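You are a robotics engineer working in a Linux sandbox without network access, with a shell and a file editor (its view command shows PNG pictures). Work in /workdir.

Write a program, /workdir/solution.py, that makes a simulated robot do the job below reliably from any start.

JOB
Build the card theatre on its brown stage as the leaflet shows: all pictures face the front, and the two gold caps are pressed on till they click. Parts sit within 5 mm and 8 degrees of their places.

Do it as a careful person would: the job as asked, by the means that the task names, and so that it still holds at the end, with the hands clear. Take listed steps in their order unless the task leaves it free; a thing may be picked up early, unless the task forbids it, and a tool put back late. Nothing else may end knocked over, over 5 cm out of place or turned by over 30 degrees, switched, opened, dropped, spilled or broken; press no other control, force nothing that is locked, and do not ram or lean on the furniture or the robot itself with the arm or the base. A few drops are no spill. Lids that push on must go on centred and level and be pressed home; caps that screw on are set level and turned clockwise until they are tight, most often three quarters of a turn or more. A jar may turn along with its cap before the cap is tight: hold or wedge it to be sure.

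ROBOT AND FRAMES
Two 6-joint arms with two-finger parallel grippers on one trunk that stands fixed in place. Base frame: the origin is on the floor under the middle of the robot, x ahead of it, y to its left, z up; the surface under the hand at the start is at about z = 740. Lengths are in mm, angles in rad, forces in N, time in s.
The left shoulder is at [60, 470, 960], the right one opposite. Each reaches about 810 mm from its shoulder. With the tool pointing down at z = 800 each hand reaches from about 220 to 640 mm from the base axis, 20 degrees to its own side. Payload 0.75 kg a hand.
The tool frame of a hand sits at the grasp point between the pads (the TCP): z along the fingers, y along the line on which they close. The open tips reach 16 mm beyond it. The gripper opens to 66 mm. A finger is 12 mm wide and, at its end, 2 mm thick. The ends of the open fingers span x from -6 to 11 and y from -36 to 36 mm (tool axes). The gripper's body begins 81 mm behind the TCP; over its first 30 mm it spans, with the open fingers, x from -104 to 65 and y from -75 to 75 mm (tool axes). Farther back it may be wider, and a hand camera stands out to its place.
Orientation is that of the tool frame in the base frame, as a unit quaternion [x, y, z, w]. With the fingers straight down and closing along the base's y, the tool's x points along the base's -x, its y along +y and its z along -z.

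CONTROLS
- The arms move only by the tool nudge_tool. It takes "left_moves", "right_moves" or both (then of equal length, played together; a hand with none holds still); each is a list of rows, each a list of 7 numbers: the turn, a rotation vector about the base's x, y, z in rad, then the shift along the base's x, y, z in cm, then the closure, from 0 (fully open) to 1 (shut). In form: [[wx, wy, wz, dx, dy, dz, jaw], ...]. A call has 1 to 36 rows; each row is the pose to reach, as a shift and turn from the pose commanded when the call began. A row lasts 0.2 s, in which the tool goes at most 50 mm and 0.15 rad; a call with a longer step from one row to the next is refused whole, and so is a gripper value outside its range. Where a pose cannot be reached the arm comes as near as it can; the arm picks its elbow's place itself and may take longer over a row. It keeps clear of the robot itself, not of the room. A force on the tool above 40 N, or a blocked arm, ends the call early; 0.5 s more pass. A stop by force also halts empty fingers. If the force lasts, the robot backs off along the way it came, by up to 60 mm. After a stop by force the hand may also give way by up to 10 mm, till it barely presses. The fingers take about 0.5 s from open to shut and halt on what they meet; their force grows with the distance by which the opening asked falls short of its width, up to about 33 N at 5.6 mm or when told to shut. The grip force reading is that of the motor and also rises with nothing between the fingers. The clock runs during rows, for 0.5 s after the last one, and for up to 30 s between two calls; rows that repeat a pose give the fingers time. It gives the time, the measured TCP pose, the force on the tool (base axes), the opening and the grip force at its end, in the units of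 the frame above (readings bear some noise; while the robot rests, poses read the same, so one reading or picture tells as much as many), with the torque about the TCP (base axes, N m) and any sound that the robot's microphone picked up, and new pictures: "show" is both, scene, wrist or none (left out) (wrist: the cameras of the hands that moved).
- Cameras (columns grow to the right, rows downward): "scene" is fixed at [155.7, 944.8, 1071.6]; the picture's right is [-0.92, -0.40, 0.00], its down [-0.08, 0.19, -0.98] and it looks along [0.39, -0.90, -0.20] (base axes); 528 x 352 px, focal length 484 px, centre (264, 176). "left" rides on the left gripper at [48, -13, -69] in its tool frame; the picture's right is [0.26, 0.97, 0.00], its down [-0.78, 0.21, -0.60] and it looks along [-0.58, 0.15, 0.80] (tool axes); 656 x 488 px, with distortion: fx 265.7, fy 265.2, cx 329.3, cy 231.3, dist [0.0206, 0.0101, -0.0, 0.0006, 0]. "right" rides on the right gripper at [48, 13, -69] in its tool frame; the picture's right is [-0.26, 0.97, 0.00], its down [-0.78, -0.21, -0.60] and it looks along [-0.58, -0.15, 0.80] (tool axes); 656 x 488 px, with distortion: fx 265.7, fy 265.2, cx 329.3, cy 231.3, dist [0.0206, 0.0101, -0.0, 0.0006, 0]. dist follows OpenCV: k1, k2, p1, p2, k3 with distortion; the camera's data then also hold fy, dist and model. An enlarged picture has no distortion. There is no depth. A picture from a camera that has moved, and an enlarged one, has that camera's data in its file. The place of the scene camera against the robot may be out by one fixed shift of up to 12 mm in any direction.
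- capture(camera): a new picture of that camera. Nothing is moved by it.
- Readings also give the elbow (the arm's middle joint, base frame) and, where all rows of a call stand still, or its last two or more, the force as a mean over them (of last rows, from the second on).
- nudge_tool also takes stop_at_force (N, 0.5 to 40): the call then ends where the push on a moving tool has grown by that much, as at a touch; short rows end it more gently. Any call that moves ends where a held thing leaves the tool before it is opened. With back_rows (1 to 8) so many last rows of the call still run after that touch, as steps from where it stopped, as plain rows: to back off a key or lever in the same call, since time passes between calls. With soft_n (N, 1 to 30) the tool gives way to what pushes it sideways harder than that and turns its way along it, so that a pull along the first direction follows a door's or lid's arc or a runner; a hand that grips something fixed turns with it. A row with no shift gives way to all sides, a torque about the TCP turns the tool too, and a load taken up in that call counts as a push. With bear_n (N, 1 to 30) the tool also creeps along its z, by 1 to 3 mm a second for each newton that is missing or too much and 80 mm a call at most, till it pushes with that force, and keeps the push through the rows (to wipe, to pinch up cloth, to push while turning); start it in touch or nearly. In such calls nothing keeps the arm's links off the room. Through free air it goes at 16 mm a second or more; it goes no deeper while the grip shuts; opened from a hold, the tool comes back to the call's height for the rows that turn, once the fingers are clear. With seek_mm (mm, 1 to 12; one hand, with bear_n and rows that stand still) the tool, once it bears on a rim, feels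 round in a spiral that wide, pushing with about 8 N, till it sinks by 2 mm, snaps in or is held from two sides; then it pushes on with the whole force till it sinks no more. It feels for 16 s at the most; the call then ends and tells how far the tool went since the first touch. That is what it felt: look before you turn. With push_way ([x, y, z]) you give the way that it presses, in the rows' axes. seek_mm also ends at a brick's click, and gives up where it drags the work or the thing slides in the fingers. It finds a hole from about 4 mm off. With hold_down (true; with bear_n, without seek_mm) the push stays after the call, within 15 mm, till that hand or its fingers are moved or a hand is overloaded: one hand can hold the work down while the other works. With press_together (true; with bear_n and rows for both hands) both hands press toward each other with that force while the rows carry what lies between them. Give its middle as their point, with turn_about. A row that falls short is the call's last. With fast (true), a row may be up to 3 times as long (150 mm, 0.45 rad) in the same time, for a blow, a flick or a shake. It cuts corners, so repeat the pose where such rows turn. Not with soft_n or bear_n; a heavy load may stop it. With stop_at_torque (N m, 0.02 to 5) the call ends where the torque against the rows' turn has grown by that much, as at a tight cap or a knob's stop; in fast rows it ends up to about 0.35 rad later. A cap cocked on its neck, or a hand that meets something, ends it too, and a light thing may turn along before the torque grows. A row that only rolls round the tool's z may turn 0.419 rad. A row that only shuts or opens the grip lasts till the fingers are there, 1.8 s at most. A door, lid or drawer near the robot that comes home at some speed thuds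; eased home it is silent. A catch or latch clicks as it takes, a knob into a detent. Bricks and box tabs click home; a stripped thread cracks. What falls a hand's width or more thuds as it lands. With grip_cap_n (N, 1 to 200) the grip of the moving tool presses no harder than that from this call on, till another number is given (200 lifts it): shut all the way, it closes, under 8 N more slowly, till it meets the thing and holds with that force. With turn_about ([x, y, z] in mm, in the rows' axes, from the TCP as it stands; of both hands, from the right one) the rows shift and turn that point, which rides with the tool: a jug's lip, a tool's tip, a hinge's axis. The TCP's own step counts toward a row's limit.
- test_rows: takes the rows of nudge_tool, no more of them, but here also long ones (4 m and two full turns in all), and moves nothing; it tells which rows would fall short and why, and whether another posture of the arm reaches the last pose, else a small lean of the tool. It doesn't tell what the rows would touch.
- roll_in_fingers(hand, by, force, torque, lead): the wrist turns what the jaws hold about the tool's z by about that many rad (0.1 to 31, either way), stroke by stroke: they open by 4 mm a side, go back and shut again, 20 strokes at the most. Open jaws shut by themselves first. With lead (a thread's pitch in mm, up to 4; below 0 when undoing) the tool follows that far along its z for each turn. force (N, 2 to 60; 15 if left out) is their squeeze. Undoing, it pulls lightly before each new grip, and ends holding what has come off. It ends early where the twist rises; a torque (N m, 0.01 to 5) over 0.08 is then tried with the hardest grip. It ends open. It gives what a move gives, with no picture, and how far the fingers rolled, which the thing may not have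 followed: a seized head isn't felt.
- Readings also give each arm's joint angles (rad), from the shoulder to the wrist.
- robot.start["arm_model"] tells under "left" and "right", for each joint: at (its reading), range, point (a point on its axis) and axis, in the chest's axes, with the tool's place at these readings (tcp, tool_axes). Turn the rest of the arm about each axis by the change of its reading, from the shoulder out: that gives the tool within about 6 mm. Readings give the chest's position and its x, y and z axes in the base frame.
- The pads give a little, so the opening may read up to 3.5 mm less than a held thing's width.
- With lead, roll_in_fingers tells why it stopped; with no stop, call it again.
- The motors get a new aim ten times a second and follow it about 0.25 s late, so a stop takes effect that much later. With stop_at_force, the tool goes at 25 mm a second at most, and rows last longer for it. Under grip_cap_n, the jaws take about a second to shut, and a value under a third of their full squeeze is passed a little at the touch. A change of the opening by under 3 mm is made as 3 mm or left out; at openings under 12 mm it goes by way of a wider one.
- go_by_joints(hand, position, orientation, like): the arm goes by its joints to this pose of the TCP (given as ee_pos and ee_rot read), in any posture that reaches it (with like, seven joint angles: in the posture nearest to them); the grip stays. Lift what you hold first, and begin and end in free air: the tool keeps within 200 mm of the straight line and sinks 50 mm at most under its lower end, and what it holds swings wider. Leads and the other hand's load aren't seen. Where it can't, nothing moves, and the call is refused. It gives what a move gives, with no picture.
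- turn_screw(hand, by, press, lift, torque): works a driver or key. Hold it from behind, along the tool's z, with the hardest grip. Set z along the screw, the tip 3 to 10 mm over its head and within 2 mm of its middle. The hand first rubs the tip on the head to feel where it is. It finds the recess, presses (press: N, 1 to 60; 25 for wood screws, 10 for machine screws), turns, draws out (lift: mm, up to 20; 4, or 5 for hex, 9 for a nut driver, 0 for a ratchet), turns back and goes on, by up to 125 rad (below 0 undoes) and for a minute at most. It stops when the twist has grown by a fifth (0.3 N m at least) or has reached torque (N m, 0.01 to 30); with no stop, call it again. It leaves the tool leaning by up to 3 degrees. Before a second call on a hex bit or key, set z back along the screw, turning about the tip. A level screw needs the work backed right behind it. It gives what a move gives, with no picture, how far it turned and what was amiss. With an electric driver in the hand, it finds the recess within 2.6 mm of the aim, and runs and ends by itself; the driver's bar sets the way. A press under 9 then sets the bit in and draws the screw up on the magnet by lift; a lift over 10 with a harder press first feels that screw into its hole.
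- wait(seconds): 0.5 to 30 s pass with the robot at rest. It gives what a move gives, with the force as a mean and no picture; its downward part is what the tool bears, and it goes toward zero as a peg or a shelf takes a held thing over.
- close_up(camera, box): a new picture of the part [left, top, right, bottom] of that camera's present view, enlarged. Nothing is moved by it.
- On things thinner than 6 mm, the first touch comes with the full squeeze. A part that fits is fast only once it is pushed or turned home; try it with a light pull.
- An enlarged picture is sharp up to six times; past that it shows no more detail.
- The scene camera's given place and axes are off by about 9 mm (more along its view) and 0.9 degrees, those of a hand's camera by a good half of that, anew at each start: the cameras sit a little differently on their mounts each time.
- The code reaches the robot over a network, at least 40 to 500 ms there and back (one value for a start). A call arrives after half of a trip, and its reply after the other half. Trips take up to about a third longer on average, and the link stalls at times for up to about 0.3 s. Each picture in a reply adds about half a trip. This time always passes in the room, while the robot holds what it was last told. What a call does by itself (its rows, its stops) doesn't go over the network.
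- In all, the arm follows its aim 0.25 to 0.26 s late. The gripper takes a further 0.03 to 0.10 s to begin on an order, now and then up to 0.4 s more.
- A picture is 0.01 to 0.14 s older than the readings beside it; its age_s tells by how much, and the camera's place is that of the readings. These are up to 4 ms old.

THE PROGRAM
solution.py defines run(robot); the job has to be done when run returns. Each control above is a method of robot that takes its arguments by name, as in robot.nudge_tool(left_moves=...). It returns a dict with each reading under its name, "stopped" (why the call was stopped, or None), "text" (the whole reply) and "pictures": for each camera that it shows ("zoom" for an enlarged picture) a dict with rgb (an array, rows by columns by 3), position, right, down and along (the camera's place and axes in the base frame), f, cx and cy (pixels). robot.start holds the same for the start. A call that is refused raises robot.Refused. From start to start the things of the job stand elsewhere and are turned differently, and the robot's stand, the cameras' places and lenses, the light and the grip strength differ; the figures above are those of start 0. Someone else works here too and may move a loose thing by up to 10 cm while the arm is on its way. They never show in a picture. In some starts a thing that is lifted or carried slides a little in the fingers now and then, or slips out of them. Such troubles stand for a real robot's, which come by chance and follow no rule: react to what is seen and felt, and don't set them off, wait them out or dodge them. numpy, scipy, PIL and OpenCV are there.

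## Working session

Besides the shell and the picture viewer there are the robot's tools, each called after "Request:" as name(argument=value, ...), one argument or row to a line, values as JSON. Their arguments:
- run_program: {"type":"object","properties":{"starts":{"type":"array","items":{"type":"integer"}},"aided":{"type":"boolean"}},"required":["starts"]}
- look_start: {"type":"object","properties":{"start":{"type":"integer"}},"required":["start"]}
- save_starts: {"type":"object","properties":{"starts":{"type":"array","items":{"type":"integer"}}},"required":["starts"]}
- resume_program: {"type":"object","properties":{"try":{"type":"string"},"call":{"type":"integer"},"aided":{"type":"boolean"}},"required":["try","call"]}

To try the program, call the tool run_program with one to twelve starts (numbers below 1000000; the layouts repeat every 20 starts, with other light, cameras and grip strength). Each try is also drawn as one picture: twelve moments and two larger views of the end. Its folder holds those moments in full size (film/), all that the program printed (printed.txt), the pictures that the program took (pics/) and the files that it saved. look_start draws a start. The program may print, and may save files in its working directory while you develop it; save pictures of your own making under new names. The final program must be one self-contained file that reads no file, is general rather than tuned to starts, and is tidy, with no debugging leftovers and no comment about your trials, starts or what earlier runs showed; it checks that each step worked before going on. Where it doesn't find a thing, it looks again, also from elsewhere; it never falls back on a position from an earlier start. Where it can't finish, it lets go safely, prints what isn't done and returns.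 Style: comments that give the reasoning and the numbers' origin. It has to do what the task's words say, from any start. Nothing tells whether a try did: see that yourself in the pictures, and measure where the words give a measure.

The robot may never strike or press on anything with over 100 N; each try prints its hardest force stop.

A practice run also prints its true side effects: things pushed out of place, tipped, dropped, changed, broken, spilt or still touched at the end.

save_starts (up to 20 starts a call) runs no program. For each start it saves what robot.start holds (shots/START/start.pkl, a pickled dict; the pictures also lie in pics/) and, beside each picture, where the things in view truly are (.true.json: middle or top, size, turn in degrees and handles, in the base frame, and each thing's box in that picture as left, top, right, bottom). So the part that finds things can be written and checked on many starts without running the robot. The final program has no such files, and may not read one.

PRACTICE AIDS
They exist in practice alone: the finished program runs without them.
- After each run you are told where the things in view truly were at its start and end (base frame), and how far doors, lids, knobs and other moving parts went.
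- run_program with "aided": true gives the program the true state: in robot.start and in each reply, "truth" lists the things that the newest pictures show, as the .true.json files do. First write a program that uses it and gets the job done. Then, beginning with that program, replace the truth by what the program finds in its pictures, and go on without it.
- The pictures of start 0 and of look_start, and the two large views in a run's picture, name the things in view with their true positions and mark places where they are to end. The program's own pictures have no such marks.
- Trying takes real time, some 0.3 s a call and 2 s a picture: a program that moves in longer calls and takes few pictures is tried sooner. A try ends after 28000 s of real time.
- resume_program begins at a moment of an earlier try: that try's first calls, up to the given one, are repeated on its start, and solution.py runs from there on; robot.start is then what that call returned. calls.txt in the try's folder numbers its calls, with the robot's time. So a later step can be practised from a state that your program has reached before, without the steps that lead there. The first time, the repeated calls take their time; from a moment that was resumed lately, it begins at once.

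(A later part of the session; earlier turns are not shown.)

```bash
cd /workdir && cat src/40_arm.py src/45_hand.py src/55_plan.py
```

```text
# ----------------------------------------------------------------------------------------------
# One arm, in the terms of its own readings
# ----------------------------------------------------------------------------------------------

class Setback(Exception):
    """A step didn't work out."""


class Arm:
    """Moves an arm so that its reading, not just its command, gets where it should.

    A joint sags under the arm's weight, and follows its command only once that is ahead by more than its
    friction allows. Both are added to the commands.
    """
    # Fitted to commands and readings in free air: rad per mm of the weight's lever, and rad to either side.
    SAG = np.array([0, 41, 36, 95, 65, 0]) * 1e-6
    PLAY = np.array([5.2, 14.3, 9.2, 3.6, 2.6, 6.0]) * 1e-3
    # The straight arm's wrist is 605.8 mm from the shoulder; a row beyond that would end its call.
    LONGEST = 604.5

    def __init__(self, robot, side):
        self.robot, self.side = robot, side
        self.sign = 1 if side == "left" else -1
        self.signs = np.array([-self.sign, 1, 1, -self.sign, 1, -self.sign])
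        model = robot.start["arm_model"][side]
        self.shoulder = np.round(robot.start["chest position"]) + model["point"][1]
        self.jaw, self.aim, self.other = 0.0, None, None
        self.note(robot.start)

    def call(self, control, **arguments):
        """An arm at rest creeps, so both arms take in every reply."""
        reply = control(**arguments)
        self.note(reply)
        self.other.note(reply)

    def note(self, reply):
        """Take in a reading. The angles come in steps of 1.5 mrad, so they are refined with the tool's pose."""
        self.reply, self.gap = reply, reply[self.side + "_finger_gap"]
        q = np.array(reply[self.side + "_joint angles"])[[0, 1, 3, 4, 5, 6]] * self.signs
        read = pose(reply[self.side + "_ee_pos"], Rotation.from_quat(reply[self.side + "_ee_rot"]).as_matrix())
        T, noise = forward(self.shoulder, q), np.array([0.1] * 3 + [0.001] * 3)
        J = np.array([step_between(T, forward(self.shoulder, q + 1e-5 * e)) / noise / 1e-5 for e in np.eye(6)])
        self.q = q + np.linalg.solve(J @ J.T + np.eye(6) / 0.0006 ** 2, J @ (step_between(T, read) / noise))
        self.pose = forward(self.shoulder, self.q)

    def heard(self):
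        return " ".join(line for line in self.reply["text"].splitlines() if line.startswith("heard"))

    def sag(self, q):
        def height(angles):
            return apply(forward(self.shoulder, angles), -100 * EZ)[2]

        return self.SAG * (np.array([height(q + 1e-4 * e) for e in np.eye(6)]) - height(q)) / 1e-4

    def within_reach(self, T):
        wrist = T[:3, 3] - WRIST_TO_TCP * T[:3, 2] - self.shoulder
        return shifted(T, -unit(wrist) * max(np.linalg.norm(wrist) - self.LONGEST, 0))

    def set_aim(self):
        """Rows count from the commanded pose, which no reading tells; a move by the joints sets it."""
        self.aim = self.within_reach(forward(self.shoulder, self.q + self.sag(self.q)))
        self.call(self.robot.go_by_joints, hand=self.side, position=self.aim[:3, 3].tolist(),
                  orientation=Rotation.from_matrix(self.aim[:3, :3]).as_quat().tolist(),
                  like=list(self.reply[self.side + "_joint angles"]))

    def relax(self):
        """Stop pushing, so that the hand doesn't spring off when the fingers open."""
        self.send(line_to(self.aim, forward(self.shoulder, self.q + self.sag(self.q)), 48, 0.145))

    def send(self, aims, **options):
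        """Command these poses, one row each. Returns whether they all ran."""
        for first in range(0, len(aims), 36):
            some = [self.within_reach(T) for T in aims[first:first + 36]]
            steps = [step_between(self.aim, T) for T in some]
            rows = [np.r_[s[3:], s[:3] / 10, self.jaw].tolist() for s in steps]
            self.call(self.robot.nudge_tool, **{self.side + "_moves": rows}, **options)
            self.aim = some[-1]
            if self.reply["stopped"] or "bear_n" in options:
                self.aim = self.pose
                return False
        return True

    def follow(self, poses, insist=0.0, **options):
        """Make the reading pass through these poses, one row each.

        insist: the share of the joints' present lag beyond their play that is taken to last.
        """
        aims, q = [self.aim], self.q
        lag = inverse(self.shoulder, self.aim) - q - self.sag(q)
        ahead = np.clip(lag, -self.PLAY, self.PLAY)
        extra = insist * (lag - ahead)
        for T in poses:
            turn = inverse(self.shoulder, T) - q
            share = np.clip(np.abs(turn) / 0.0007 - 0.3, 0, 1)
            q, ahead = q + turn, ahead + share * (np.sign(turn) * self.PLAY - ahead)
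            aims += line_to(aims[-1], forward(self.shoulder, q + self.sag(q) + ahead + extra), 48, 0.145)
        return self.send(aims[1:], **options)


def line_to(A, B, mm, rad):
    """Poses from A (left out) straight to B, at most so far apart."""
    step = step_between(A, B)
    n = int(max(np.linalg.norm(step[:3]) / mm, np.linalg.norm(step[3:]) / rad)) + 1
    return [moved(A, step * k / n) for k in range(1, n + 1)]

# ----------------------------------------------------------------------------------------------
# The hands, in the kit's frame
# ----------------------------------------------------------------------------------------------

class Calibration:
    """A Kalman filter, fed by every picture, for what ties the readings to the kit's frame.

    The state: a step of the kit's pose, then for each arm the errors of its six joint readings and a step of
    its tool. The wrist's readings are out by some degrees, the other joints' by about half a degree.
    """
    ARM = [0.009] * 3 + [0.035] * 3 + [1.0] * 3 + [0.006] * 3
    # What such a model leaves unexplained from one posture to the next.
    REST = np.array([0.5] * 3 + [0.002] * 3)

    def __init__(self):
        self.kit, self.state = pose((500, 0, MAT_HEIGHT)), np.zeros(30)
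        self.covariance = np.diag(np.array([30, 30, 6, 0.003, 0.003, 0.08] + 2 * self.ARM) ** 2)

    def kit_pose(self):
        return moved(self.kit, self.state[:6])


class Hand(Arm):
    """An arm with its fingers and camera.

    load: the part that it holds; grip: that part's pose in the tool frame; doubt: by how many rad the part may
    have turned in the fingers since it was last seen.
    """
    # Up to this distance between shoulder and wrist the arm can still be steered finely.
    STRETCH = 595.0

    def __init__(self, robot, side, calibration):
        super().__init__(robot, side)
        self.calibration, self.own = calibration, slice(6, 18) if side == "left" else slice(18, 30)
        picture = robot.start["pictures"][side]
        u, _, v = np.linalg.svd(np.array([picture["right"], picture["down"], picture["along"]]).T)
        self.mount = inv(self.pose) @ pose(picture["position"], u @ v)
        self.rest, self.rest_at = np.zeros(6), np.zeros(3)
        self.load, self.grip, self.doubt = None, None, 0.0

    def true_pose(self, state):
        own = state[self.own]
        return (inv(moved(self.calibration.kit, state[:6])) @ forward(self.shoulder, self.q + own[:6])
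                @ moved(np.eye(4), own[6:]))

    def rest_near(self, T):
        """What the last picture showed beyond the model; it holds only near where it was taken."""
        return self.rest * np.exp(-(np.linalg.norm(T[:3, 3] - self.rest_at) / 80) ** 2)

    @property
    def tool(self):
        T = self.true_pose(self.calibration.state)
        return moved(T, self.rest_near(T))

    def in_base(self, T):
        return self.calibration.kit_pose() @ T @ inv(moved(np.eye(4), self.calibration.state[self.own][6:]))

    def joints_for(self, T):
        return inverse(self.shoulder, self.in_base(moved(T, -self.rest_near(T)))) - self.calibration.state[self.own][:6]

    def to_wrist(self, T):
        """From the shoulder to the wrist, for one tool pose or many."""
        return T[..., :3, 3] - WRIST_TO_TCP * T[..., :3, 2] - apply(inv(self.calibration.kit_pose()), self.shoulder)

    def stretch(self, T):
        return np.linalg.norm(self.to_wrist(T), axis=-1)

    def drawn_in(self, T):
        return shifted(T, -unit(self.to_wrist(T) * [1, 1, 0]) * max(self.stretch(T) - self.STRETCH - 5, 0))

    def swung_in(self, T):
        """T turned about the fingers' ends by as little as brings the wrist within reach."""
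        for _ in range(60):
            if self.stretch(T) > self.STRETCH:
                T = turn_about(apply(T, PINCH), DEG * unit(np.cross(T[:3, 2], self.to_wrist(T)))) @ T
        return T

    def at_ease(self, T):
        """Whether a pose is well inside the joints' ranges and away from the straight wrist."""
        q = self.joints_for(T)
        return (self.stretch(T) < self.STRETCH + 7 and np.linalg.norm(self.to_wrist(T)[:2]) > 150 and q[1] < 1.2
                and abs(q[3]) < 2.4 and 0.2 < q[4] < 2.12 and abs(q[5]) < 2.9)

    def move(self, poses, **options):
        if not self.follow([forward(self.shoulder, self.joints_for(T)) for T in poses], **options):
            raise Setback(f"the {self.side} arm was stopped: {self.reply['stopped']}")

    def go_straight(self, T, mm=6):
        self.move(line_to(self.tool, T, mm, mm / 150))

    def steer(self, T, near_enough, tries=8):
        """Aim at a nearby pose again and again; friction leaves each try about a millimetre off."""
        for _ in range(tries):
            if near_enough():
                return True
            self.move([T], insist=0.5)
        return near_enough()

    def settle_at(self, T, mm):
        return self.steer(T, lambda: np.linalg.norm(apply(self.tool, PINCH) - apply(T, PINCH)) < mm, 4)

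    def open_to(self, gap, **options):
        self.jaw = 1 - gap / OPENING
        self.send([self.aim], **options)

    def rest_a_moment(self):
        self.call(self.robot.wait, seconds=0.5)

    @functools.lru_cache(64)
    def body(self, gap):
        """Balls (x, y, z, radius) that cover the hand, in the tool's frame."""
        fingers = [(*np.mean([finger_corner(s, gap, n, outside, back) for n in near], 0), 0.05 * back)
                   for s in (-1, 1) for back in (0, 4, 8, 14, 21, 30, 40, 50) for outside in (0, 1)
                   for near in ([0], [1], [0, 1])]
        knuckles = [(x, s * (gap / 2 + 13), z, 14) for s in (-1, 1) for x in (-11, 11) for z in (-44, -60)]
        rail = [(x, y, -86, 19) for x in (-6, 6) for y in range(-60, 61, 15)]
        camera = [(50, -13 * self.sign, -78, 17), (30, -13 * self.sign, -82, 10)]
        housing = [(x, y, z, 27) for x, z in ((-85, -112), (-62, -124)) for y in (-5, 5)]
        wrist = [(-6, 0, z, 35) for z in range(-200, -119, 20)]
        return np.array(fingers + knuckles + rail + camera + housing + wrist)

    def laden_body(self):
        body = self.body(round(max(self.gap, OPENING * (1 - self.jaw))))
        if not self.load:
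            return body
        points = apply(self.grip, self.load.points)
        return np.r_[body, np.c_[points, 1 + self.doubt * np.linalg.norm(points - PINCH, axis=1)]]

    def balls(self, T=None, body=None):
        """The hand and forearm in the kit's frame."""
        T, body = self.tool if T is None else T, self.body(round(self.gap)) if body is None else body
        elbow, wrist, _ = arm_points(self.shoulder, inverse(self.shoulder, self.in_base(T)))
        forearm = apply(inv(self.calibration.kit_pose()), np.linspace(wrist, elbow, 9))
        return np.r_[np.c_[apply(T, body[:, :3]), body[:, 3]], np.c_[forearm, np.full(9, 38)]]


def gap_between(a, b):
    return (cdist(a[:, :3], b[:, :3]) - a[:, 3:] - b[:, 3]).min()


def behind_balls(eye, points, balls):
    way, far = unit(points - eye), np.linalg.norm(points - eye, axis=1)
    centres = balls[:, :3] - eye
    along = way @ centres.T
    near_ray = (centres ** 2).sum(1) - along ** 2 < (balls[:, 3] + np.clip(3 + 2 * balls[:, 3], 0, 6)) ** 2
    return (near_ray & (along > 0) & (along < far[:, None] + 3)).any(1)

# ----------------------------------------------------------------------------------------------
# Choosing hands and grips
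# ----------------------------------------------------------------------------------------------

LEANS = np.arange(0, 41) * DEG
LEANING = np.array([pose(rotation=rot_y(-lean)) for lean in LEANS])
SKEWING = {sign: np.array([turn_about(PINCH, -sign * lean * EX) for lean in LEANS]) for sign in (-1, 1)}


class Hold:
    """One way for a hand to hold a part. grip: the tool's pose in the part's frame.

    Fingers that pinch a card flat have their wrist in the card's plane, and the rear rows can lie beyond its
    reach. Then the fingers take the card a little askew, and bring it to its slot leaning toward the robot.
    The costs only rank the holds; 1 stands for a drawback like a lean of 10 degrees.
    """

    def __init__(self, scene, hand, part, grip, cost=0.0):
        self.scene, self.hand, self.part, self.grip = scene, hand, part, grip
        self.pinch, self.cost = apply(grip, PINCH), cost + 0.4 * (1 + grip[2, 2]) + 0.7 * scene.whim()
        self.askew, self.taking = self.first_in_reach(part.pose @ grip @ SKEWING[hand.sign], 15)
        self.lean, self.placing = self.first_in_reach(
            part.above_goal(0) @ pose(part.seat) @ LEANING @ pose(-part.seat) @ grip, 8)

    @property
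    def opening(self):
        """Fingers that are askew need more room over the 25 mm by which they overlap the card."""
        return self.part.opening + round(25 * self.askew)

    def first_in_reach(self, tools, rise):
        within = self.hand.stretch(np.array([pose(-8 * EZ), pose(rise * EZ)])[:, None] @ tools).max(0) <= Hand.STRETCH
        return (LEANS[within.argmax()], tools[within.argmax()]) if within.any() else (np.inf, tools[-1])

    def tool_for(self, height):
        """Where the tool must be for the part, as it really lies in the fingers, to be that high above its place."""
        return self.part.above_goal(height, self.lean) @ inv(self.hand.grip)

    def strain(self, T):
        return 0.5 * (max(self.hand.stretch(T) - 560, 0) / 35) ** 2

    def crowding(self, T):
        """A cost for having little room at a pose."""
        body = self.hand.body(self.part.opening)
        bulk = body[body[:, 3] > 5]
        room = min(self.scene.clearance(self.hand.balls(T, body), self.part),
                   (self.part.distance(apply(self.grip, bulk[:, :3])) - bulk[:, 3]).min())
        return (max(12 - room, 0) / 9) ** 2 if room > 1.5 and self.hand.at_ease(T) else np.inf

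    def cost_to_take(self, roughly=False):
        # Fingers that are askew twist the card, and that would jam a short one in its slot.
        if self.askew > min(self.part.most_lean, (25 if self.pinch[2] > 65 else 4) * DEG):
            return np.inf
        cost = (self.askew / (10 * DEG)) ** 2 + self.strain(self.taking)
        return cost if roughly else cost + self.crowding(self.taking)

    def cost_to_place(self, roughly=False):
        part = self.part
        if self.lean > part.most_lean:
            return np.inf
        cost = (self.lean / (10 * DEG)) ** 2 + 0.5 * (self.lean > part.UPRIGHT) + self.strain(self.placing)
        if roughly:
            return cost
        return cost + 3 * self.overlap() + self.crowding(part.above_goal(-part.sinks(self.lean), self.lean) @ self.grip)

    def overlap(self):
        """By how many mm the leaning card would press on those in front of it, after they have given way."""
        T = shifted(self.part.above_goal(0, self.lean), -2 * EX)
        worst = 0
        for card in self.scene.parts:
            if card.built and card.sweeps and card.goal[0, 3] < T[0, 3]:
                points = apply(inv(T) @ card.goal @ pose(rotation=rot_y(-2.5 * DEG)), card.points)
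                worst = (points[self.part.outside(points) < 0, 0] + card.thickness).max(initial=worst)
        return worst

    def covering(self):
        body = self.hand.body(self.part.opening + 6)
        return np.c_[apply(self.grip, body[:, :3]), body[:, 3]]


def by_cost(holds, cost, most=np.inf):
    """Yields (cost, hold), the cheapest first. cost(hold, True) is quick to work out and never too high."""
    queue = [(hold.cost + cost(hold, True), True, i) for i, hold in enumerate(holds)]
    heapq.heapify(queue)
    while queue and queue[0][0] < most:
        least, rough, i = heapq.heappop(queue)
        if rough:
            heapq.heappush(queue, (holds[i].cost + cost(holds[i], False), False, i))
        else:
            yield least, holds[i]


def plan(scene, part):
    """The holds that bring a part to its place: one, or two if it is better passed to the other hand."""
    holds = [[Hold(scene, hand, part, *grip) for grip in part.grips(hand.sign)] for hand in scene.hands]
    best, hold = next(by_cost(holds[0] + holds[1], lambda h, roughly: h.cost_to_take(roughly) + h.cost_to_place(roughly)),
                      (np.inf, None))
    way, passing = [hold], 3.0
    for givers, takers in (holds, holds[::-1]) if isinstance(part, Card) else ():
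        # The two hands come from either side, which keeps their motors apart.
        givers, takers = ([h for h in some if h.grip[2, 2] > -0.95] for some in (givers, takers))
        givers = [(a, giver, giver.covering()) for a, giver in by_cost(givers, Hold.cost_to_take, best - passing)]
        for b, taker in by_cost(takers, Hold.cost_to_place) if givers else ():
            if passing + givers[0][0] + b >= best:
                break
            covered = taker.covering()
            for a, giver, balls in givers:
                if passing + a + b >= best:
                    break
                room = gap_between(balls, covered) if np.linalg.norm(giver.pinch - taker.pinch) > 8 else 0
                cost = passing + a + b + (max(12 - room, 0) / 6) ** 2
                if room > 5 and cost < best:
                    best, way = cost, [giver, taker]
    if best == np.inf:
        raise Setback(f"no hand can bring the {part.name} to its place")
    return way
```

```bash
cd /workdir && cat src/50_scene.py
```

```text
# ----------------------------------------------------------------------------------------------
# The scene: where everything is, what is in the way, and how to look at it
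# ----------------------------------------------------------------------------------------------

class Scene:
    # Space to keep out of, as blocks: the leaflet behind the board and whatever stands beside it.
    AROUND = [(215, 600, -260, 260, 290), (-400, 600, 440, 900, 75), (-400, 600, -900, -440, 75)]
    # The deck that carries the arms, in the base frame.
    DECK = (-400, 190, -700, 700, 835)
    # A card leans by up to 3 degrees in its slot.
    SLOT_LEANS = np.linspace(-2.5, 2.5, 5) * DEG

    def __init__(self, robot):
        self.robot, self.parts, self.rng = robot, leaflet(), np.random.default_rng(0)
        self.calibration = Calibration()
        self.hands = [Hand(robot, side, self.calibration) for side in ("left", "right")]
        self.hands[0].other, self.hands[1].other = self.hands[::-1]
        self.stage, self.surveyed, self.retrying = np.eye(4), False, False

    def whim(self):
        """0 at first, then a random number up to 1, so that a new attempt doesn't repeat the one that failed."""
        return self.rng.random() * self.retrying

    def whereabouts(self, but=None):
        """The parts that have been found, with their present poses."""
        held = {hand.load: hand.tool @ hand.grip for hand in self.hands if hand.load}
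        return [(part, held.get(part, part.pose)) for part in self.parts if part.pose is not None and part is not but]

    # ---- room to move

    def clearance(self, balls, but=None):
        def to_blocks(points, blocks):
            b = np.array(blocks, float)[:, None]
            beyond = np.maximum(np.maximum(b[..., 0:4:2] - points[:, :2], points[:, :2] - b[..., 1:4:2]), 0)
            return np.sqrt((beyond ** 2).sum(2) + np.maximum(points[:, 2] - b[..., 4], 0) ** 2).min(0)

        unseen = [] if self.surveyed else [(*rack[:4], WALL_HEIGHT + 5) for rack in RACKS]
        points = balls[:, :3]
        room = np.minimum(to_blocks(points, BLOCKS + self.AROUND + unseen), points[:, 2])
        room = np.minimum(room, to_blocks(apply(self.calibration.kit_pose(), points), [self.DECK]))
        least = (room - balls[:, 3]).min()
        for part, T in self.whereabouts(but):
            least = min(least, (part.distance(apply(inv(T), points)) - balls[:, 3]).min())
        return least

    def room(self, hand, T, other):
        """The least distance from a hand and its load, at the pose T, to anything else."""
        balls = hand.balls(T, hand.laden_body())
        return min(self.clearance(balls, hand.load), gap_between(balls, other) - 15) if hand.at_ease(T) else -99

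    def clear_above(self, hand, T, room):
        """The lowest pose above T that has this much room."""
        other = hand.other.balls()
        for up in range(0, 240, 4):
            above = hand.drawn_in(shifted(T, up * EZ))
            if self.room(hand, above, other) >= room:
                return above
        raise Setback(f"the {hand.side} hand has no room")

    def travel(self, hand, goal):
        """Go to a pose. Where there is no way, first the other hand and then this one stands aside."""
        for first in (None, hand.other, hand):
            if first:
                self.stand_aside(first)
            rows = self.route(hand, goal)
            if rows:
                return hand.move(rows)
        raise Setback(f"the {hand.side} hand has no free way")

    def stand_aside(self, hand):
        aside = pose((350, 380 * hand.sign, 1080), rot_z(-hand.sign * 45 * DEG) @ FINGERS_DOWN)
        hand.move(self.route(hand, inv(self.calibration.kit_pose()) @ aside))

    def make_way(self, hand, T):
        """Get the other hand away from a pose and from the space above it."""
        if any(gap_between(hand.balls(shifted(T, shift), hand.laden_body()), hand.other.balls()) < 40
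               for shift in ((0, 0, 0), (-35, 0, 50), (-15, 0, 110))):
            self.stand_aside(hand.other)

    def route(self, hand, goal, margin=16):
        """Poses along the shortest of some detours, upward and toward the robot, that has room all along."""
        start, room = hand.tool, functools.partial(self.room, hand, other=hand.other.balls())
        ends, best = [(start[:3, 3], room(start)), (goal[:3, 3], room(goal))], (-margin / 3, [], [])
        top = max(start[2, 3], goal[2, 3])
        detours = [(up, back) for up in (0, 20, 45, 75, 110, 150) for back in (0, 40, 100, 180)]
        for detour in [None] + sorted(detours, key=lambda d: d[0] + 0.6 * d[1]):
            corners = [start, goal]
            if detour:
                corners[1:1] = [shifted(T, (top + detour[0] - T[2, 3]) * EZ) for T in corners]
                middle = moved(corners[1], step_between(corners[1], corners[2]) / 2)
                corners.insert(2, shifted(middle, -detour[1] * EX))
            path = [hand.drawn_in(T) for A, B in zip(corners, corners[1:]) for T in line_to(A, B, 9, 0.04)]
            rooms, spare = [], 0
            for T in path:
                rooms.append(room(T))
                # Near the ends there can be no more room than the ends have.
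                need = min([margin] + [r - 1.5 + 0.2 * np.linalg.norm(T[:3, 3] - p) for p, r in ends])
                spare = min(spare, rooms[-1] - need)
                if spare <= best[0]:
                    break
            if spare > best[0]:
                best = spare, path, rooms
            if spare == 0:
                break
        _, path, rooms = best
        # The arm cuts corners by about one row's length, so rows are short where room is scarce.
        rows, i = [], -1
        while i < len(path) - 1:
            i = min(i + int(np.clip(min(rooms[max(i - 1, 0):i + 6]) / 11, 1, 3)), len(path) - 1)
            rows.append(path[i])
        return rows

    # ---- looking

    def hidden(self, hand, eye, points, but=None, other=None):
        """Which points this hand's camera can't see from the eye."""
        hidden = behind_blocks(eye, points) | behind_balls(eye, points, hand.other.balls() if other is None else other)
        for part, T in self.whereabouts(but):
            hidden |= part.hides(apply(inv(T), eye), apply(inv(T), points))
        return hidden

    def picture(self, hand, points=None):
        """A new picture, enlarged to these points if given."""
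        if points is None:
            view = hand.view = View(self.robot.capture(camera=hand.side)["pictures"][hand.side])
        else:
            at, size = hand.view.project(apply(inv(hand.tool @ hand.mount), points)), hand.view.size
            half = size * np.clip(((np.ptp(at, axis=0) + 40) / size).max(), 0.25, 0.8) / 2
            middle = np.clip((at.min(0) + at.max(0)) / 2, half, size - half)
            box = np.r_[middle - half, middle + half].astype(int).tolist()
            view = View(self.robot.close_up(camera=hand.side, box=box)["pictures"]["zoom"])
        view.mask_fingers(hand.mount, hand.gap)
        view.place, view.hand = hand.tool @ hand.mount, hand
        return view

    def look(self, hand, points=None):
        hand.rest_a_moment()
        view = self.picture(hand, points)
        self.locate(hand, view)
        return view

    def locate(self, hand, view, start=None):
        """Find the camera's pose from the kit's edges, and learn from it. Returns whether that worked."""
        c = self.calibration
        guess = inv(hand.true_pose(c.state) @ hand.mount)
        H = np.array([step_between(guess, inv(hand.true_pose(c.state + 1e-5 * e) @ hand.mount)) / 1e-5
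                      for e in np.eye(len(c.state))]).T
        rest = H[:, hand.own][:, 6:] * c.REST
        expected = H @ c.covariance @ H.T + rest @ rest.T
        firmness = np.linalg.inv(expected)
        start = inv(view.place) if start is None else start
        edges = copy.copy(KIT_EDGES)
        edges.point = np.where(ON_STAGE[:, None], apply(self.stage, edges.point), edges.point)
        edges = edges.pick(view.shows(view.project(apply(start, edges.point)), -60))
        sights = [(view, np.eye(4), edges.pick(~self.hidden(hand, inv(start)[:3, 3], edges.point)))]
        fit = Fit(sights, guess, firmness, (6, 3, 1.5), start)
        for _ in range(12):
            if fit.share > 0.7 or fit.expected < 60:
                break
            start = moved(guess, np.linalg.cholesky(expected) @ self.rng.standard_normal(6))
            fit = max(fit, Fit(sights, guess, firmness, (12, 6, 3, 1.5), start), key=lambda f: f.found * f.share)
        step = step_between(guess, fit.pose)
        if fit.share < 0.55 or fit.found < 60 or step @ firmness @ step > 100:
            return False
        gain = c.covariance @ H.T @ firmness
        c.state = c.state + gain @ step
        c.covariance = c.covariance - gain @ (expected - np.linalg.inv(fit.firmness)) @ gain.T
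        view.place, model = inv(fit.pose), hand.true_pose(c.state)
        hand.rest, hand.rest_at = step_between(model, view.place @ inv(hand.mount)), model[:3, 3]
        return True

    def track_stage(self, view):
        """The stage has a millimetre of play between its cleats, which is as much as a slot forgives."""
        seen = ~self.hidden(view.hand, view.place[:3, 3], KIT_EDGES.point)
        board = Fit([(view, view.place, KIT_EDGES.pick(seen & ~ON_STAGE))], np.eye(4),
                    firmness_about(np.eye(4), view.place, (1, 1, 1), (0.3, 0.3, 0.3)), (3, 1.5))
        stage = Fit([(view, inv(board.pose) @ view.place, KIT_EDGES.pick(seen & ON_STAGE))], self.stage,
                    firmness_about(self.stage, self.stage, (0.3, 0.3, 0.001), (0.001, 0.001, 0.15)), (3, 1.5))
        if board.found > 120 and stage.found > 100:
            self.stage = stage.pose
            for part in self.parts:
                part.goal = self.stage @ part.on_stage

    def sights(self, part, T, views):
        """The part's edges that each view can show, if it is at about this pose."""
        sights = []
        for view in views:
            eye = view.place[:3, 3]
            edges = part.edges(apply(inv(T), eye))
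            sights.append((view, view.place, edges.pick(~self.hidden(view.hand, eye, apply(T, edges.point), part))))
        return sights

    @staticmethod
    def facing(hand, target, azimuth, elevation, distance):
        """The tool pose whose camera has a target in the free part of its picture, just beside the fingers' ends."""
        sight = rot_z(azimuth) @ rot_y(elevation) @ EX
        R = rot_z(azimuth) @ rot_y(elevation + 17 * DEG - 90 * DEG) @ FINGERS_DOWN
        return pose(target - distance * sight - R @ hand.mount[:3, 3], R)

    def free_for(self, hand, T, others):
        """Whether a hand can look from a pose. A wrist that bends upward would have to flip on the way there."""
        balls, q = hand.balls(T, hand.body(OPENING)), hand.joints_for(T)
        return (hand.at_ease(T) and abs(q[3]) < 1.3 + 0.4 * (q[4] > 0.7) and q[4] > 0.3
                and hand.stretch(T) < hand.STRETCH - 10 and self.clearance(balls) > 18
                and all(gap_between(balls, other) > 40 for other in others))

    def viewpoint(self, hand, part, T, others):
        """From where this hand sees most of a part at the pose T, while the other one is at others[0]."""
        front = np.arctan2(T[1, 0], T[0, 0]) if isinstance(part, Card) else 0
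        best = (0, None)
        for azimuth in -hand.sign * np.arange(0, 76, 12.5) * DEG:
            for elevation in np.array([22, 32, 42, 50, 58]) * DEG:
                for distance in (170, 210, 260, 320, 390):
                    tool = self.facing(hand, apply(T, part.middle), azimuth, elevation, distance)
                    if distance < 2.3 * part.radius or not self.free_for(hand, tool, others):
                        continue
                    eye = apply(tool, hand.mount[:3, 3])
                    seen = 1 - self.hidden(hand, eye, apply(T, part.points), part, others[0]).mean()
                    # From about 35 degrees aside, a card's shift and its lean both show.
                    slant = np.cos(1.6 * (abs(azimuth - front) - 33 * DEG)) * np.cos(elevation - 30 * DEG)
                    worth = seen * slant / (distance + 150) * (1 + self.whim())
                    best = max(best, (worth, tool), key=lambda b: b[0])
                    break
        if best[1] is None:
            raise Setback(f"there is no view of the {part.name}")
        return best[1]

    # ---- finding things

    def find_kit(self):
        """Look over the table from high up with both hands, and calibrate their cameras on the way."""
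        for hand in self.hands:
            hand.set_aim()
        for ahead, turn in ((15, 30), (28, 15), (5, 45), (20, 0)):
            for hand in sorted(self.hands, key=lambda h: h.sign * h.pose[1, 3]):
                T = pose((310, 190 * hand.sign, 1070), rot_z(-hand.sign * turn * DEG) @ rot_y(-ahead * DEG) @ FINGERS_DOWN)
                hand.follow(line_to(hand.pose, T, 35, 0.12))
            if all([self.first_look(hand) for hand in self.hands]):
                return
        raise Setback("the theatre's board isn't to be seen")

    def first_look(self, hand):
        hand.rest_a_moment()
        picture = self.robot.capture(camera=hand.side)["pictures"][hand.side]
        mount, share = find_mount(picture, hand.gap, hand.mount)
        if share < 0.75:
            return False
        hand.mount, c = mount, self.calibration
        view = hand.view = View(picture)
        view.mask_fingers(mount, hand.gap)
        view.place = hand.tool @ mount
        first, to_camera = not c.state.any(), inv(hand.pose @ mount)
        rough = [inv(view.place)]
        if first:
            places = np.array([to_camera @ pose((x, y, MAT_HEIGHT), rot_z(a * DEG)) for x in range(330, 720, 15)
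                               for y in range(-270, 271, 15) for a in (-20, -10, 0, 10, 20)])
            score = likeness(view, colour_features(cv2.GaussianBlur(view.rgb, (0, 0), 4)), places)
            rough = places[np.argsort(-score)[:12:4]]
        for kit in rough:
            kit = match_colours(view, kit, np.array([20, 20, 8, 0.06, 0.06, 0.06]), self.rng)
            if first:
                seen = inv(to_camera) @ kit
                c.kit = pose((*seen[:2, 3], MAT_HEIGHT), rot_z(np.arctan2(seen[1, 0], seen[0, 0])))
            if self.locate(hand, view, kit):
                return True
        return False

    def find_cards(self):
        """Look at each rack's front and rear rows, from more sides while cards are missing."""
        for ahead, azimuth, elevation in ((-75, 15, 50), (45, 20, 42), (-75, -15, 55), (45, -15, 50), (-60, 35, 45),
                                          (-60, 0, 62), (40, 0, 55)):
            for hand, rack in zip(self.hands, RACKS):
                target = np.array([ahead, np.mean(rack[2:4]), 40])
                stands = [self.facing(hand, target, hand.sign * azimuth * DEG, elevation * DEG, far) for far in (280, 230)]
                stands = [T for T in stands if self.free_for(hand, T, [hand.other.balls()])]
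                missing = [p for p in self.parts if isinstance(p, Card) and p.pose is None]
                if missing and stands:
                    self.travel(hand, stands[0])
                    view = self.look(hand)
                    # Of two equal cards, a rack's own goes to the place on its side.
                    for card in sorted(missing, key=lambda p: -hand.sign * p.goal[1, 3]):
                        self.search_rack(card, rack, view)
        self.surveyed = True

    def search_rack(self, card, rack, view):
        floor = RACK_TOP - SLOT_DEPTH
        taken = [(T[0, 3], T[1, 3], part.foot) for part, T in self.whereabouts()]
        spots = [(x, y, floor) for x in RACK_ROWS for y in np.arange(rack[2] + card.foot, rack[3] - card.foot, 1.5)
                 if not any(abs(x - a) < 20 and abs(y - b) < card.foot + foot for a, b, foot in taken)]
        if spots:
            places = np.array([pose(spot, rot_y(lean)) for spot in spots for lean in self.SLOT_LEANS])
            score = evidence(view, card.front.pick(card.front.point[:, 2] > SLOT_DEPTH + 2), places, 1.6)
            fit = self.best_fit(card, places, score, [view], self.in_slot)
            if score.max() > 0.06 and fit.share > 0.45 and fit.found > 20:
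                fit = self.fit_standing(card, fit.pose, [self.picture(view.hand, apply(fit.pose, card.points))])
                if fit.share > 0.65 and fit.found > 60:
                    card.pose = fit.pose

    @staticmethod
    def in_slot(T):
        return firmness_about(T, T @ pose(6 * EZ), (0.3, 2, 0.3), (0.3, 1.5, 0.3))

    def best_fit(self, part, poses, score, views, firmness):
        """Fit from the few likeliest of many poses; waves and flags repeat, so the likeliest may be wrong."""
        fits, score = [], score.copy()
        corners = np.array([(0, part.radius, 0, 1), (0, -part.radius, 2 * part.middle[2], 1)]).T
        while len(fits) < 4 and score.max() > -1:
            T = poses[score.argmax()]
            score[np.linalg.norm((poses - T) @ corners, axis=1).max(1) < 6] = -1
            fits.append(Fit(self.sights(part, T, views), T, firmness(T), (4, 2, 1.5)))
        return max(fits, key=lambda fit: fit.found * fit.share ** 2)

    def fit_near(self, part, T, poses, views, firmness, blur=1.4):
        """Fit a part that is at one of many poses round T."""
        _, _, edges = self.sights(part, T, views[:1])[0]
        poses = np.array(poses)
        score = evidence(views[0], edges, poses, blur) if len(edges.point) else np.zeros(len(poses))
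        return self.best_fit(part, poses, score, views, firmness)

    def fit_standing(self, card, T, views):
        leans = self.SLOT_LEANS + np.arctan2(T[2, 0], T[2, 2])
        return self.fit_near(card, T, [T @ turn_about(6 * EZ, lean * EY) for lean in leans], views, self.in_slot)

    def fit_built(self, part, views):
        """Fit a part at or not quite down in its place."""
        T = part.above_goal(-part.entry)
        sways = np.arange(-9, 10, 1.5) - part.sway if isinstance(part, RoofCard) else [0]
        poses = [shifted(T, (x, 0, z)) @ turn_about(part.seat, lean * EY) for x in sways
                 for z in np.arange(0, part.entry + 1, 2) for lean in np.arange(-4.5, 5, 1.5) * DEG]
        mm = (2.5, 1, 2) if isinstance(part, Bunting) else (0.4, 2, 2)
        return self.fit_near(part, T, poses, views, lambda T: firmness_about(T, T @ pose(part.seat), mm, (1.5, 1.5, 0.4)))

    def fit_held(self, hand, views):
        """Fit the part in a hand. It lies in the plane between the fingers, but may have slid and turned there."""
        part, pinch = hand.load, hand.tool @ pose(PINCH)
        T = hand.tool @ part.between_fingers(hand.grip)
        lever = np.linalg.norm(apply(T, part.points) - pinch[:3, 3], axis=1).max()
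        fits = []
        for mm, degrees, pitch in ((6, 12, 2), (21, 36, 3.5)):
            shifts, turns = np.arange(-mm, mm + 1, pitch), np.linspace(-1, 1, 2 * int(degrees * DEG * lever / pitch) + 3)
            poses = (pinch @ np.array([pose((x, 0, z)) for x in shifts for z in shifts])[:, None]
                     @ np.array([pose(rotation=rot_y(a * degrees * DEG)) for a in turns]) @ inv(pinch) @ T)
            fits.append(self.fit_near(part, T, poses.reshape(-1, 4, 4), views,
                                      lambda T: firmness_about(T, pinch, (3, 0.35, 3), (0.5, 3, 0.5)), 0.7 * pitch))
            if fits[-1].share > 0.75:
                break
        return max(fits, key=lambda fit: fit.found * fit.share ** 2)

    def find_cap(self, cap):
        """Look over the board's front, from more places while no loose cap shows, and pick the nearest one."""
        cap.pose = None
        hands = sorted(self.hands, key=lambda hand: hand.stretch(cap.goal))
        for target in ((-110, 0.7 * cap.goal[1, 3], 0), (-110, 110, 0), (-110, -110, 0), (20, 0, 0)):
            for hand in hands:
                stands = [self.facing(hand, np.array(target), -hand.sign * azimuth * DEG, 60 * DEG, far)
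                          for azimuth in (15, 40) for far in (240, 300)]
                stands = [T for T in stands if self.free_for(hand, T, [hand.other.balls()])]
                if stands:
                    self.travel(hand, stands[0])
                    found = self.search_caps(self.look(hand))
                    if found:
                        cap.pose = min(found, key=lambda T: np.linalg.norm(T[:3, 3] - cap.goal[:3, 3]))
                        return

    def search_caps(self, view):
        """Poses of the loose caps that a view shows: gold spots that have a cap's outline."""
        x, y = np.meshgrid(np.arange(-260, 200, 2.0), np.arange(-260, 260, 2.0))
        ground = np.where(np.abs(x) < BOARD_DEPTH / 2, 0, -BOARD_THICKNESS)
        for x0, x1, y0, y1, top in BLOCKS:
            ground = np.where((x > x0) & (x < x1) & (y > y0) & (y < y1), top, ground)
        points = np.stack([x, y, ground + Cap.middle[2]], -1)
        at = view.pixels(points)
        r, g, b = np.moveaxis(view.sample(at), -1, 0)
        gold = np.clip((g - b) / (g + 20) - 0.3, 0, 0.3) * (r > g) * view.shows(at)
        score = ndimage.gaussian_filter(gold, 2.2) - ndimage.gaussian_filter(gold, 7)
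        peaks = np.argwhere((score == ndimage.maximum_filter(score, 9)) & (score > 0.04))
        found = []
        for i, j in sorted(peaks, key=lambda p: -score[tuple(p)])[:10]:
            if not any(part.hides(apply(inv(T), view.place[:3, 3]), apply(inv(T), points[i, j][None]))[0]
                       for part, T in self.whereabouts() if isinstance(part, Card) or part.built):
                fit = self.fit_cap(pose(points[i, j] - Cap.middle), [view])
                if fit.share > 0.65 and fit.found > 10:
                    found.append(fit.pose)
        return found

    def fit_cap(self, T, views, mm=(4, 4, 0.2)):
        firmness = firmness_about(T, T, mm, (0.2, 0.2, 0.01))
        sights = [(view, view.place, self.parts[0].edges(apply(inv(T), view.place[:3, 3]))) for view in views]
        return Fit(sights, T, firmness, (6, 3, 2))
```

```bash
cd /workdir && cat dev/dbg.py dev/e10.py dev/e12.py dev/off.py dev/ov.py
```

```text
# ---- dev hooks
import pickle, time, os, traceback, sys
np.set_printoptions(precision=1,suppress=True,linewidth=200)
_LAST=[]; _N=[0]; _T0=time.time(); _CALLS=[0]; _F=[None]; _NOW=[0]; _TRUTH=[None]
def log(*a):
    if _F[0] is None: _F[0]=open('log.txt','a')
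    print(*a,file=_F[0],flush=True)
def hook(cls,name):
    def deco(f):
        orig=getattr(cls,name)
        setattr(cls,name,lambda self,*a,**k: f(orig,self,*a,**k))
    return deco
@hook(Fit,'__init__')
def _(o,self,*a,**k): o(self,*a,**k); _LAST.append(self); del _LAST[:-20]
def S6(s): return s*[1,1,1,1/DEG,1/DEG,1/DEG]
def overlay(fit,name):
    ims=[]
    for s,cam in fit.searches:
        view=s.view; sc=2
        im=cv2.resize(view.rgb[:,:,::-1].astype(np.uint8),None,fx=sc,fy=sc,interpolation=cv2.INTER_CUBIC)
        at=view.project(apply(inv(cam)@fit.pose,s.edges.point))
        for p,h in zip(at,s.hit): cv2.circle(im,tuple((((np.clip(p,-99,2000)+.5)*sc-.5)*16).astype(int)),24,(255,255,0) if h else (255,0,255),-1,cv2.LINE_AA,4)
        ims.append(cv2.resize(im,(984,732),interpolation=cv2.INTER_AREA))
    if ims:
        os.makedirs('ov',exist_ok=True); _N[0]+=1; cv2.imwrite(f'ov/{_N[0]:03d}_{name.replace(" ","_")}.jpg',np.hstack(ims)); return f'#{_N[0]}'
@hook(Scene,'locate')
def _(o,self,hand,view,start=None):
    before=hand.tool; del _LAST[:]; ok=o(self,hand,view,start)
    if not _LAST: log('      loc',hand.side[0],'none'); return ok
    f=max(_LAST,key=lambda f:f.found*f.share)
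    log('      loc',hand.side[0],'OK' if ok else 'FAIL',f'f{view.f[0]:.0f} n{len(_LAST)} {f.found} {f.share:.2f}',S6(step_between(before,hand.tool)),'' if ok and f.share>.7 or f.expected<60 else overlay(f,'loc'))
    return ok
_EV=[0]
@hook(Scene,'best_fit')
def _(o,self,part,poses,score,views,firm):
    f=o(self,part,poses,score,views,firm); f.ev=score.max(); _LAST.append(f); return f
@hook(Scene,'search_rack')
def _(o,self,card,rack,view):
    del _LAST[:]; o(self,card,rack,view)
    if _LAST and (card.pose is not None or _LAST[-1].share>.55): f=_LAST[-1]; log('      rack',card.name,'FOUND' if card.pose is not None else 'no',f'{f.ev:.2f} {f.found} {f.share:.2f}',f.pose[:3,3],rotvec(f.pose[:3,:3])/DEG)
def rd(h): r=h.reply; return f"c{_CALLS[0]} t{r['t']:.0f} gap {h.gap} F {r[h.side+'_wrist_force']}"
def fs(f): return f"ev{getattr(f,'ev',0):.2f} {f.found} {f.share:.2f}"
@hook(Scene,'fit_held')
def _(o,self,hand,views):
    T=hand.tool@hand.grip; f=o(self,hand,views); pinch=hand.tool@pose(PINCH); part=hand.load
    rel=inv(pinch)@f.pose@inv(T)@pinch
    log('   held',overlay(f,part.name),fs(f),'chg',S6(step_between(np.eye(4),rel)),'off',part.off_mouth(f.pose).ravel(),'rot',S6(step_between(part.goal,f.pose))[3:],rd(hand)); return f
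@hook(Scene,'fit_standing')
def _(o,self,card,T,views):
    f=o(self,card,T,views); log('   stand',card.name,overlay(f,'stand'),fs(f),S6(step_between(T,f.pose))); return f
@hook(Scene,'fit_cap')
def _(o,self,T,views,*a):
    f=o(self,T,views,*a)
    if f.share>.5 or a: log('   cap',overlay(f,'cap'),fs(f),T[:3,3],S6(step_between(T,f.pose))[:3])
    return f
@hook(Scene,'fit_built')
def _(o,self,part,views):
    f=o(self,part,views); log('  BUILT',part.name,overlay(f,'end'),fs(f),S6(step_between(part.goal,f.pose)),f'c{_CALLS[0]}'); return f
@hook(Hand,'steer')
def _(o,self,T,near,tries=8):
    c=_CALLS[0]; ok=o(self,T,near,tries)
    log('     steer',self.side[0],ok,_CALLS[0]-c,self.load.off_mouth(self.tool@self.grip).ravel() if self.load else '',S6(step_between(T,self.tool)),f's{self.stretch(self.tool):.0f}',rd(self)); return ok
@hook(Hand,'open_to')
def _(o,self,gap,*a,**k):
    T=self.tool; r=o(self,gap,*a,**k); log('     jaw',self.side[0],gap,S6(step_between(T,self.tool)),rd(self)); return r
@hook(Scene,'track_stage')
def _(o,self,view):
    o(self,view); log('      stage',[(f.found,round(f.share,2)) for f in _LAST[-2:]],np.round(S6(step_between(np.eye(4),_LAST[-1].pose))[[0,1,5]],2).tolist())
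def desc(h): return f"{h.hand.side[0]} t{np.degrees(np.arccos(-h.grip[2,2])):.0f} ({h.pinch[1]:.0f},{h.pinch[2]:.0f}) a{h.askew/DEG:.0f} L{h.lean/DEG:.0f}"
_plan0=plan
def plan(sc,part,*a,**k):
    hs=_plan0(sc,part,*a,**k); log('==',part.name,' > '.join(map(desc,hs)),f'c{_CALLS[0]} t{_NOW[0]:.0f} real{time.time()-_T0:.0f}'); return hs
@hook(Setback,'__init__')
def _(o,self,*a): o(self,*a); log('SETBACK',*a,f'c{_CALLS[0]}',' < '.join(f.name for f in traceback.extract_stack()[::-1] if f.name not in ('_','<lambda>'))[:90])
class Spy:
    def __init__(self,robot): self._r=robot; self.start=robot.start; self.Refused=robot.Refused
    def __getattr__(self,name):
        def f(**k):
            r=getattr(self._r,name)(**k); _CALLS[0]+=1; _NOW[0]=r.get('t',_NOW[0])
            if r.get('truth'): _TRUTH[0]=r['truth']
            if name not in ('capture','close_up'):
                extra=[l for l in r['text'].split('\n') if l and not l.startswith(('t:','left_','right_','chest','left joints','right joints','stops so far','stopped in row'))]
                if extra or r['stopped']: log('    !!',f'c{_CALLS[0]}',r['t'],r['stopped'],extra)
            return r
        return f
def checkpoint(job,name):
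    r=job.robot; job.robot=None
    for h in job.hands: h.robot=None
    def ser(x):
        return {k:v for k,v in x.__dict__.items() if k not in ('robot','other','calibration','load','view','hands','parts','reply')}
    pickle.dump(dict(call=_CALLS[0],cal=job.calibration.__dict__,hands=[ser(h) for h in job.hands],loads=[h.load and h.load.name for h in job.hands],
        views=[{k:v for k,v in h.view.__dict__.items() if k not in ('hand','rgb','blind')} for h in job.hands],job={k:v for k,v in ser(job).items() if isinstance(v,(bool,int,float,np.ndarray))},
        parts=[(p.pose,p.built,p.sway) for p in job.parts]),open(f'ck_{_CALLS[0]:04d}_{name.replace(" ","_")}.pkl','wb'))
    job.robot=r
    for h in job.hands: h.robot=r
def restore(robot,path):
    d=pickle.load(open(path,'rb')); now=robot.start
    class R0: start=pickle.load(open('/workdir/shots/0/start.pkl','rb'))
    job=Job(R0); job.robot=robot; job.__dict__.update(d['job']); job.calibration.__dict__.update(d['cal']); _CALLS[0]=d['call']
    for p,x in zip(job.parts,d['parts']): p.pose,p.built,p.sway=x
    for p in job.parts: p.goal=job.stage@p.on_stage
    for h,x,v,l in zip(job.hands,d['hands'],d['views'],d['loads']):
        h.__dict__.update(x); h.robot=robot; h.view=View.__new__(View); h.view.__dict__.update(v); h.load=next((p for p in job.parts if p.name==l),None)
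    if now is not None: job.hands[0].rest_a_moment()
    return job
def snap(job,hand,part,tag):
    v=job.picture(hand.other,np.r_[apply(part.goal,part.points),apply(part.above_goal(5,.4),part.points)])
    os.makedirs('ov',exist_ok=True); _N[0]+=1
    cv2.imwrite(f'ov/{_N[0]:03d}_{tag}.jpg',cv2.resize(v.rgb[::-1,::-1,::-1].astype(np.uint8),(984,732))); log('   snap',_N[0],tag)
def go(job,parts,roof=True):
    try:
        for part in parts:
            if part.built: continue
            checkpoint(job,part.name)
            job.persist(job.build,part)
        if roof:
            checkpoint(job,'roof')
            job.persist(job.straighten_roof)
        for h in job.hands: job.stand_aside(h)
        log('DONE')
    except Exception: log(traceback.format_exc()[-700:])
def run(robot):
    job=Job(Spy(robot)); job.find_kit(); job.find_cards(); log([p.name for p in job.parts if p.pose is None])
    go(job,job.parts)
_J=[None,None]
@hook(Job,'push_upright')
def _(o,self,hold):
    _J[:]=self,hold; snap(self,hold.hand,hold.part,'pre'); o(self,hold); snap(self,hold.hand,hold.part,'post'); _J[0]=None
@hook(Hand,'open_to')
def _(o,self,*a):
    o(self,*a)
    if _J[0]: snap(_J[0],self,_J[1].part,'open')
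@hook(Hand,'go_straight')
def _(o,self,*a):
    o(self,*a)
    if _J[0]: snap(_J[0],self,_J[1].part,'go')
def run(robot):
    job=restore(Spy(robot),'/workdir/runs/026_start3/ck_0152_teal_waves.pkl')
    try: job.build(job.parts[3])
    except Setback: pass
exec(open('/workdir/dev/lib.py').read())
exec(open('/workdir/dev/dbg.py').read())
log=print
def overlay(*a): return ''
class NoRobot: start=None
def ck(run,pat): return restore(NoRobot,sorted(glob.glob(f'/workdir/runs/{run}/ck_*{pat}*'))[-1])
import sys,glob,cv2,numpy as np,os
# ov.py run which(0|1|b) cols scale n n n
run=glob.glob(f'/workdir/runs/{sys.argv[1]}*')[0]; w=sys.argv[2]; cols=int(sys.argv[3]); sc=float(sys.argv[4]); ims=[]
for n in sys.argv[5:]:
    im=cv2.imread(glob.glob(f'{run}/ov/{int(n):03d}_*')[0])
    parts=[im[:,i:i+984] for i in range(0,im.shape[1],984)]
    for p in (parts if w=='b' else [parts[min(int(w),len(parts)-1)]]):
        p=cv2.resize(p,None,fx=sc,fy=sc,interpolation=cv2.INTER_AREA); cv2.putText(p,n,(4,18),0,.6,(0,0,255),2); ims.append(p)
while len(ims)%cols: ims.append(0*ims[0])
if os.path.exists('/tmp/a.png'): os.remove('/tmp/a.png')
cv2.imwrite('/tmp/a.png',np.vstack([np.hstack(ims[i:i+cols]) for i in range(0,len(ims),cols)]))
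```

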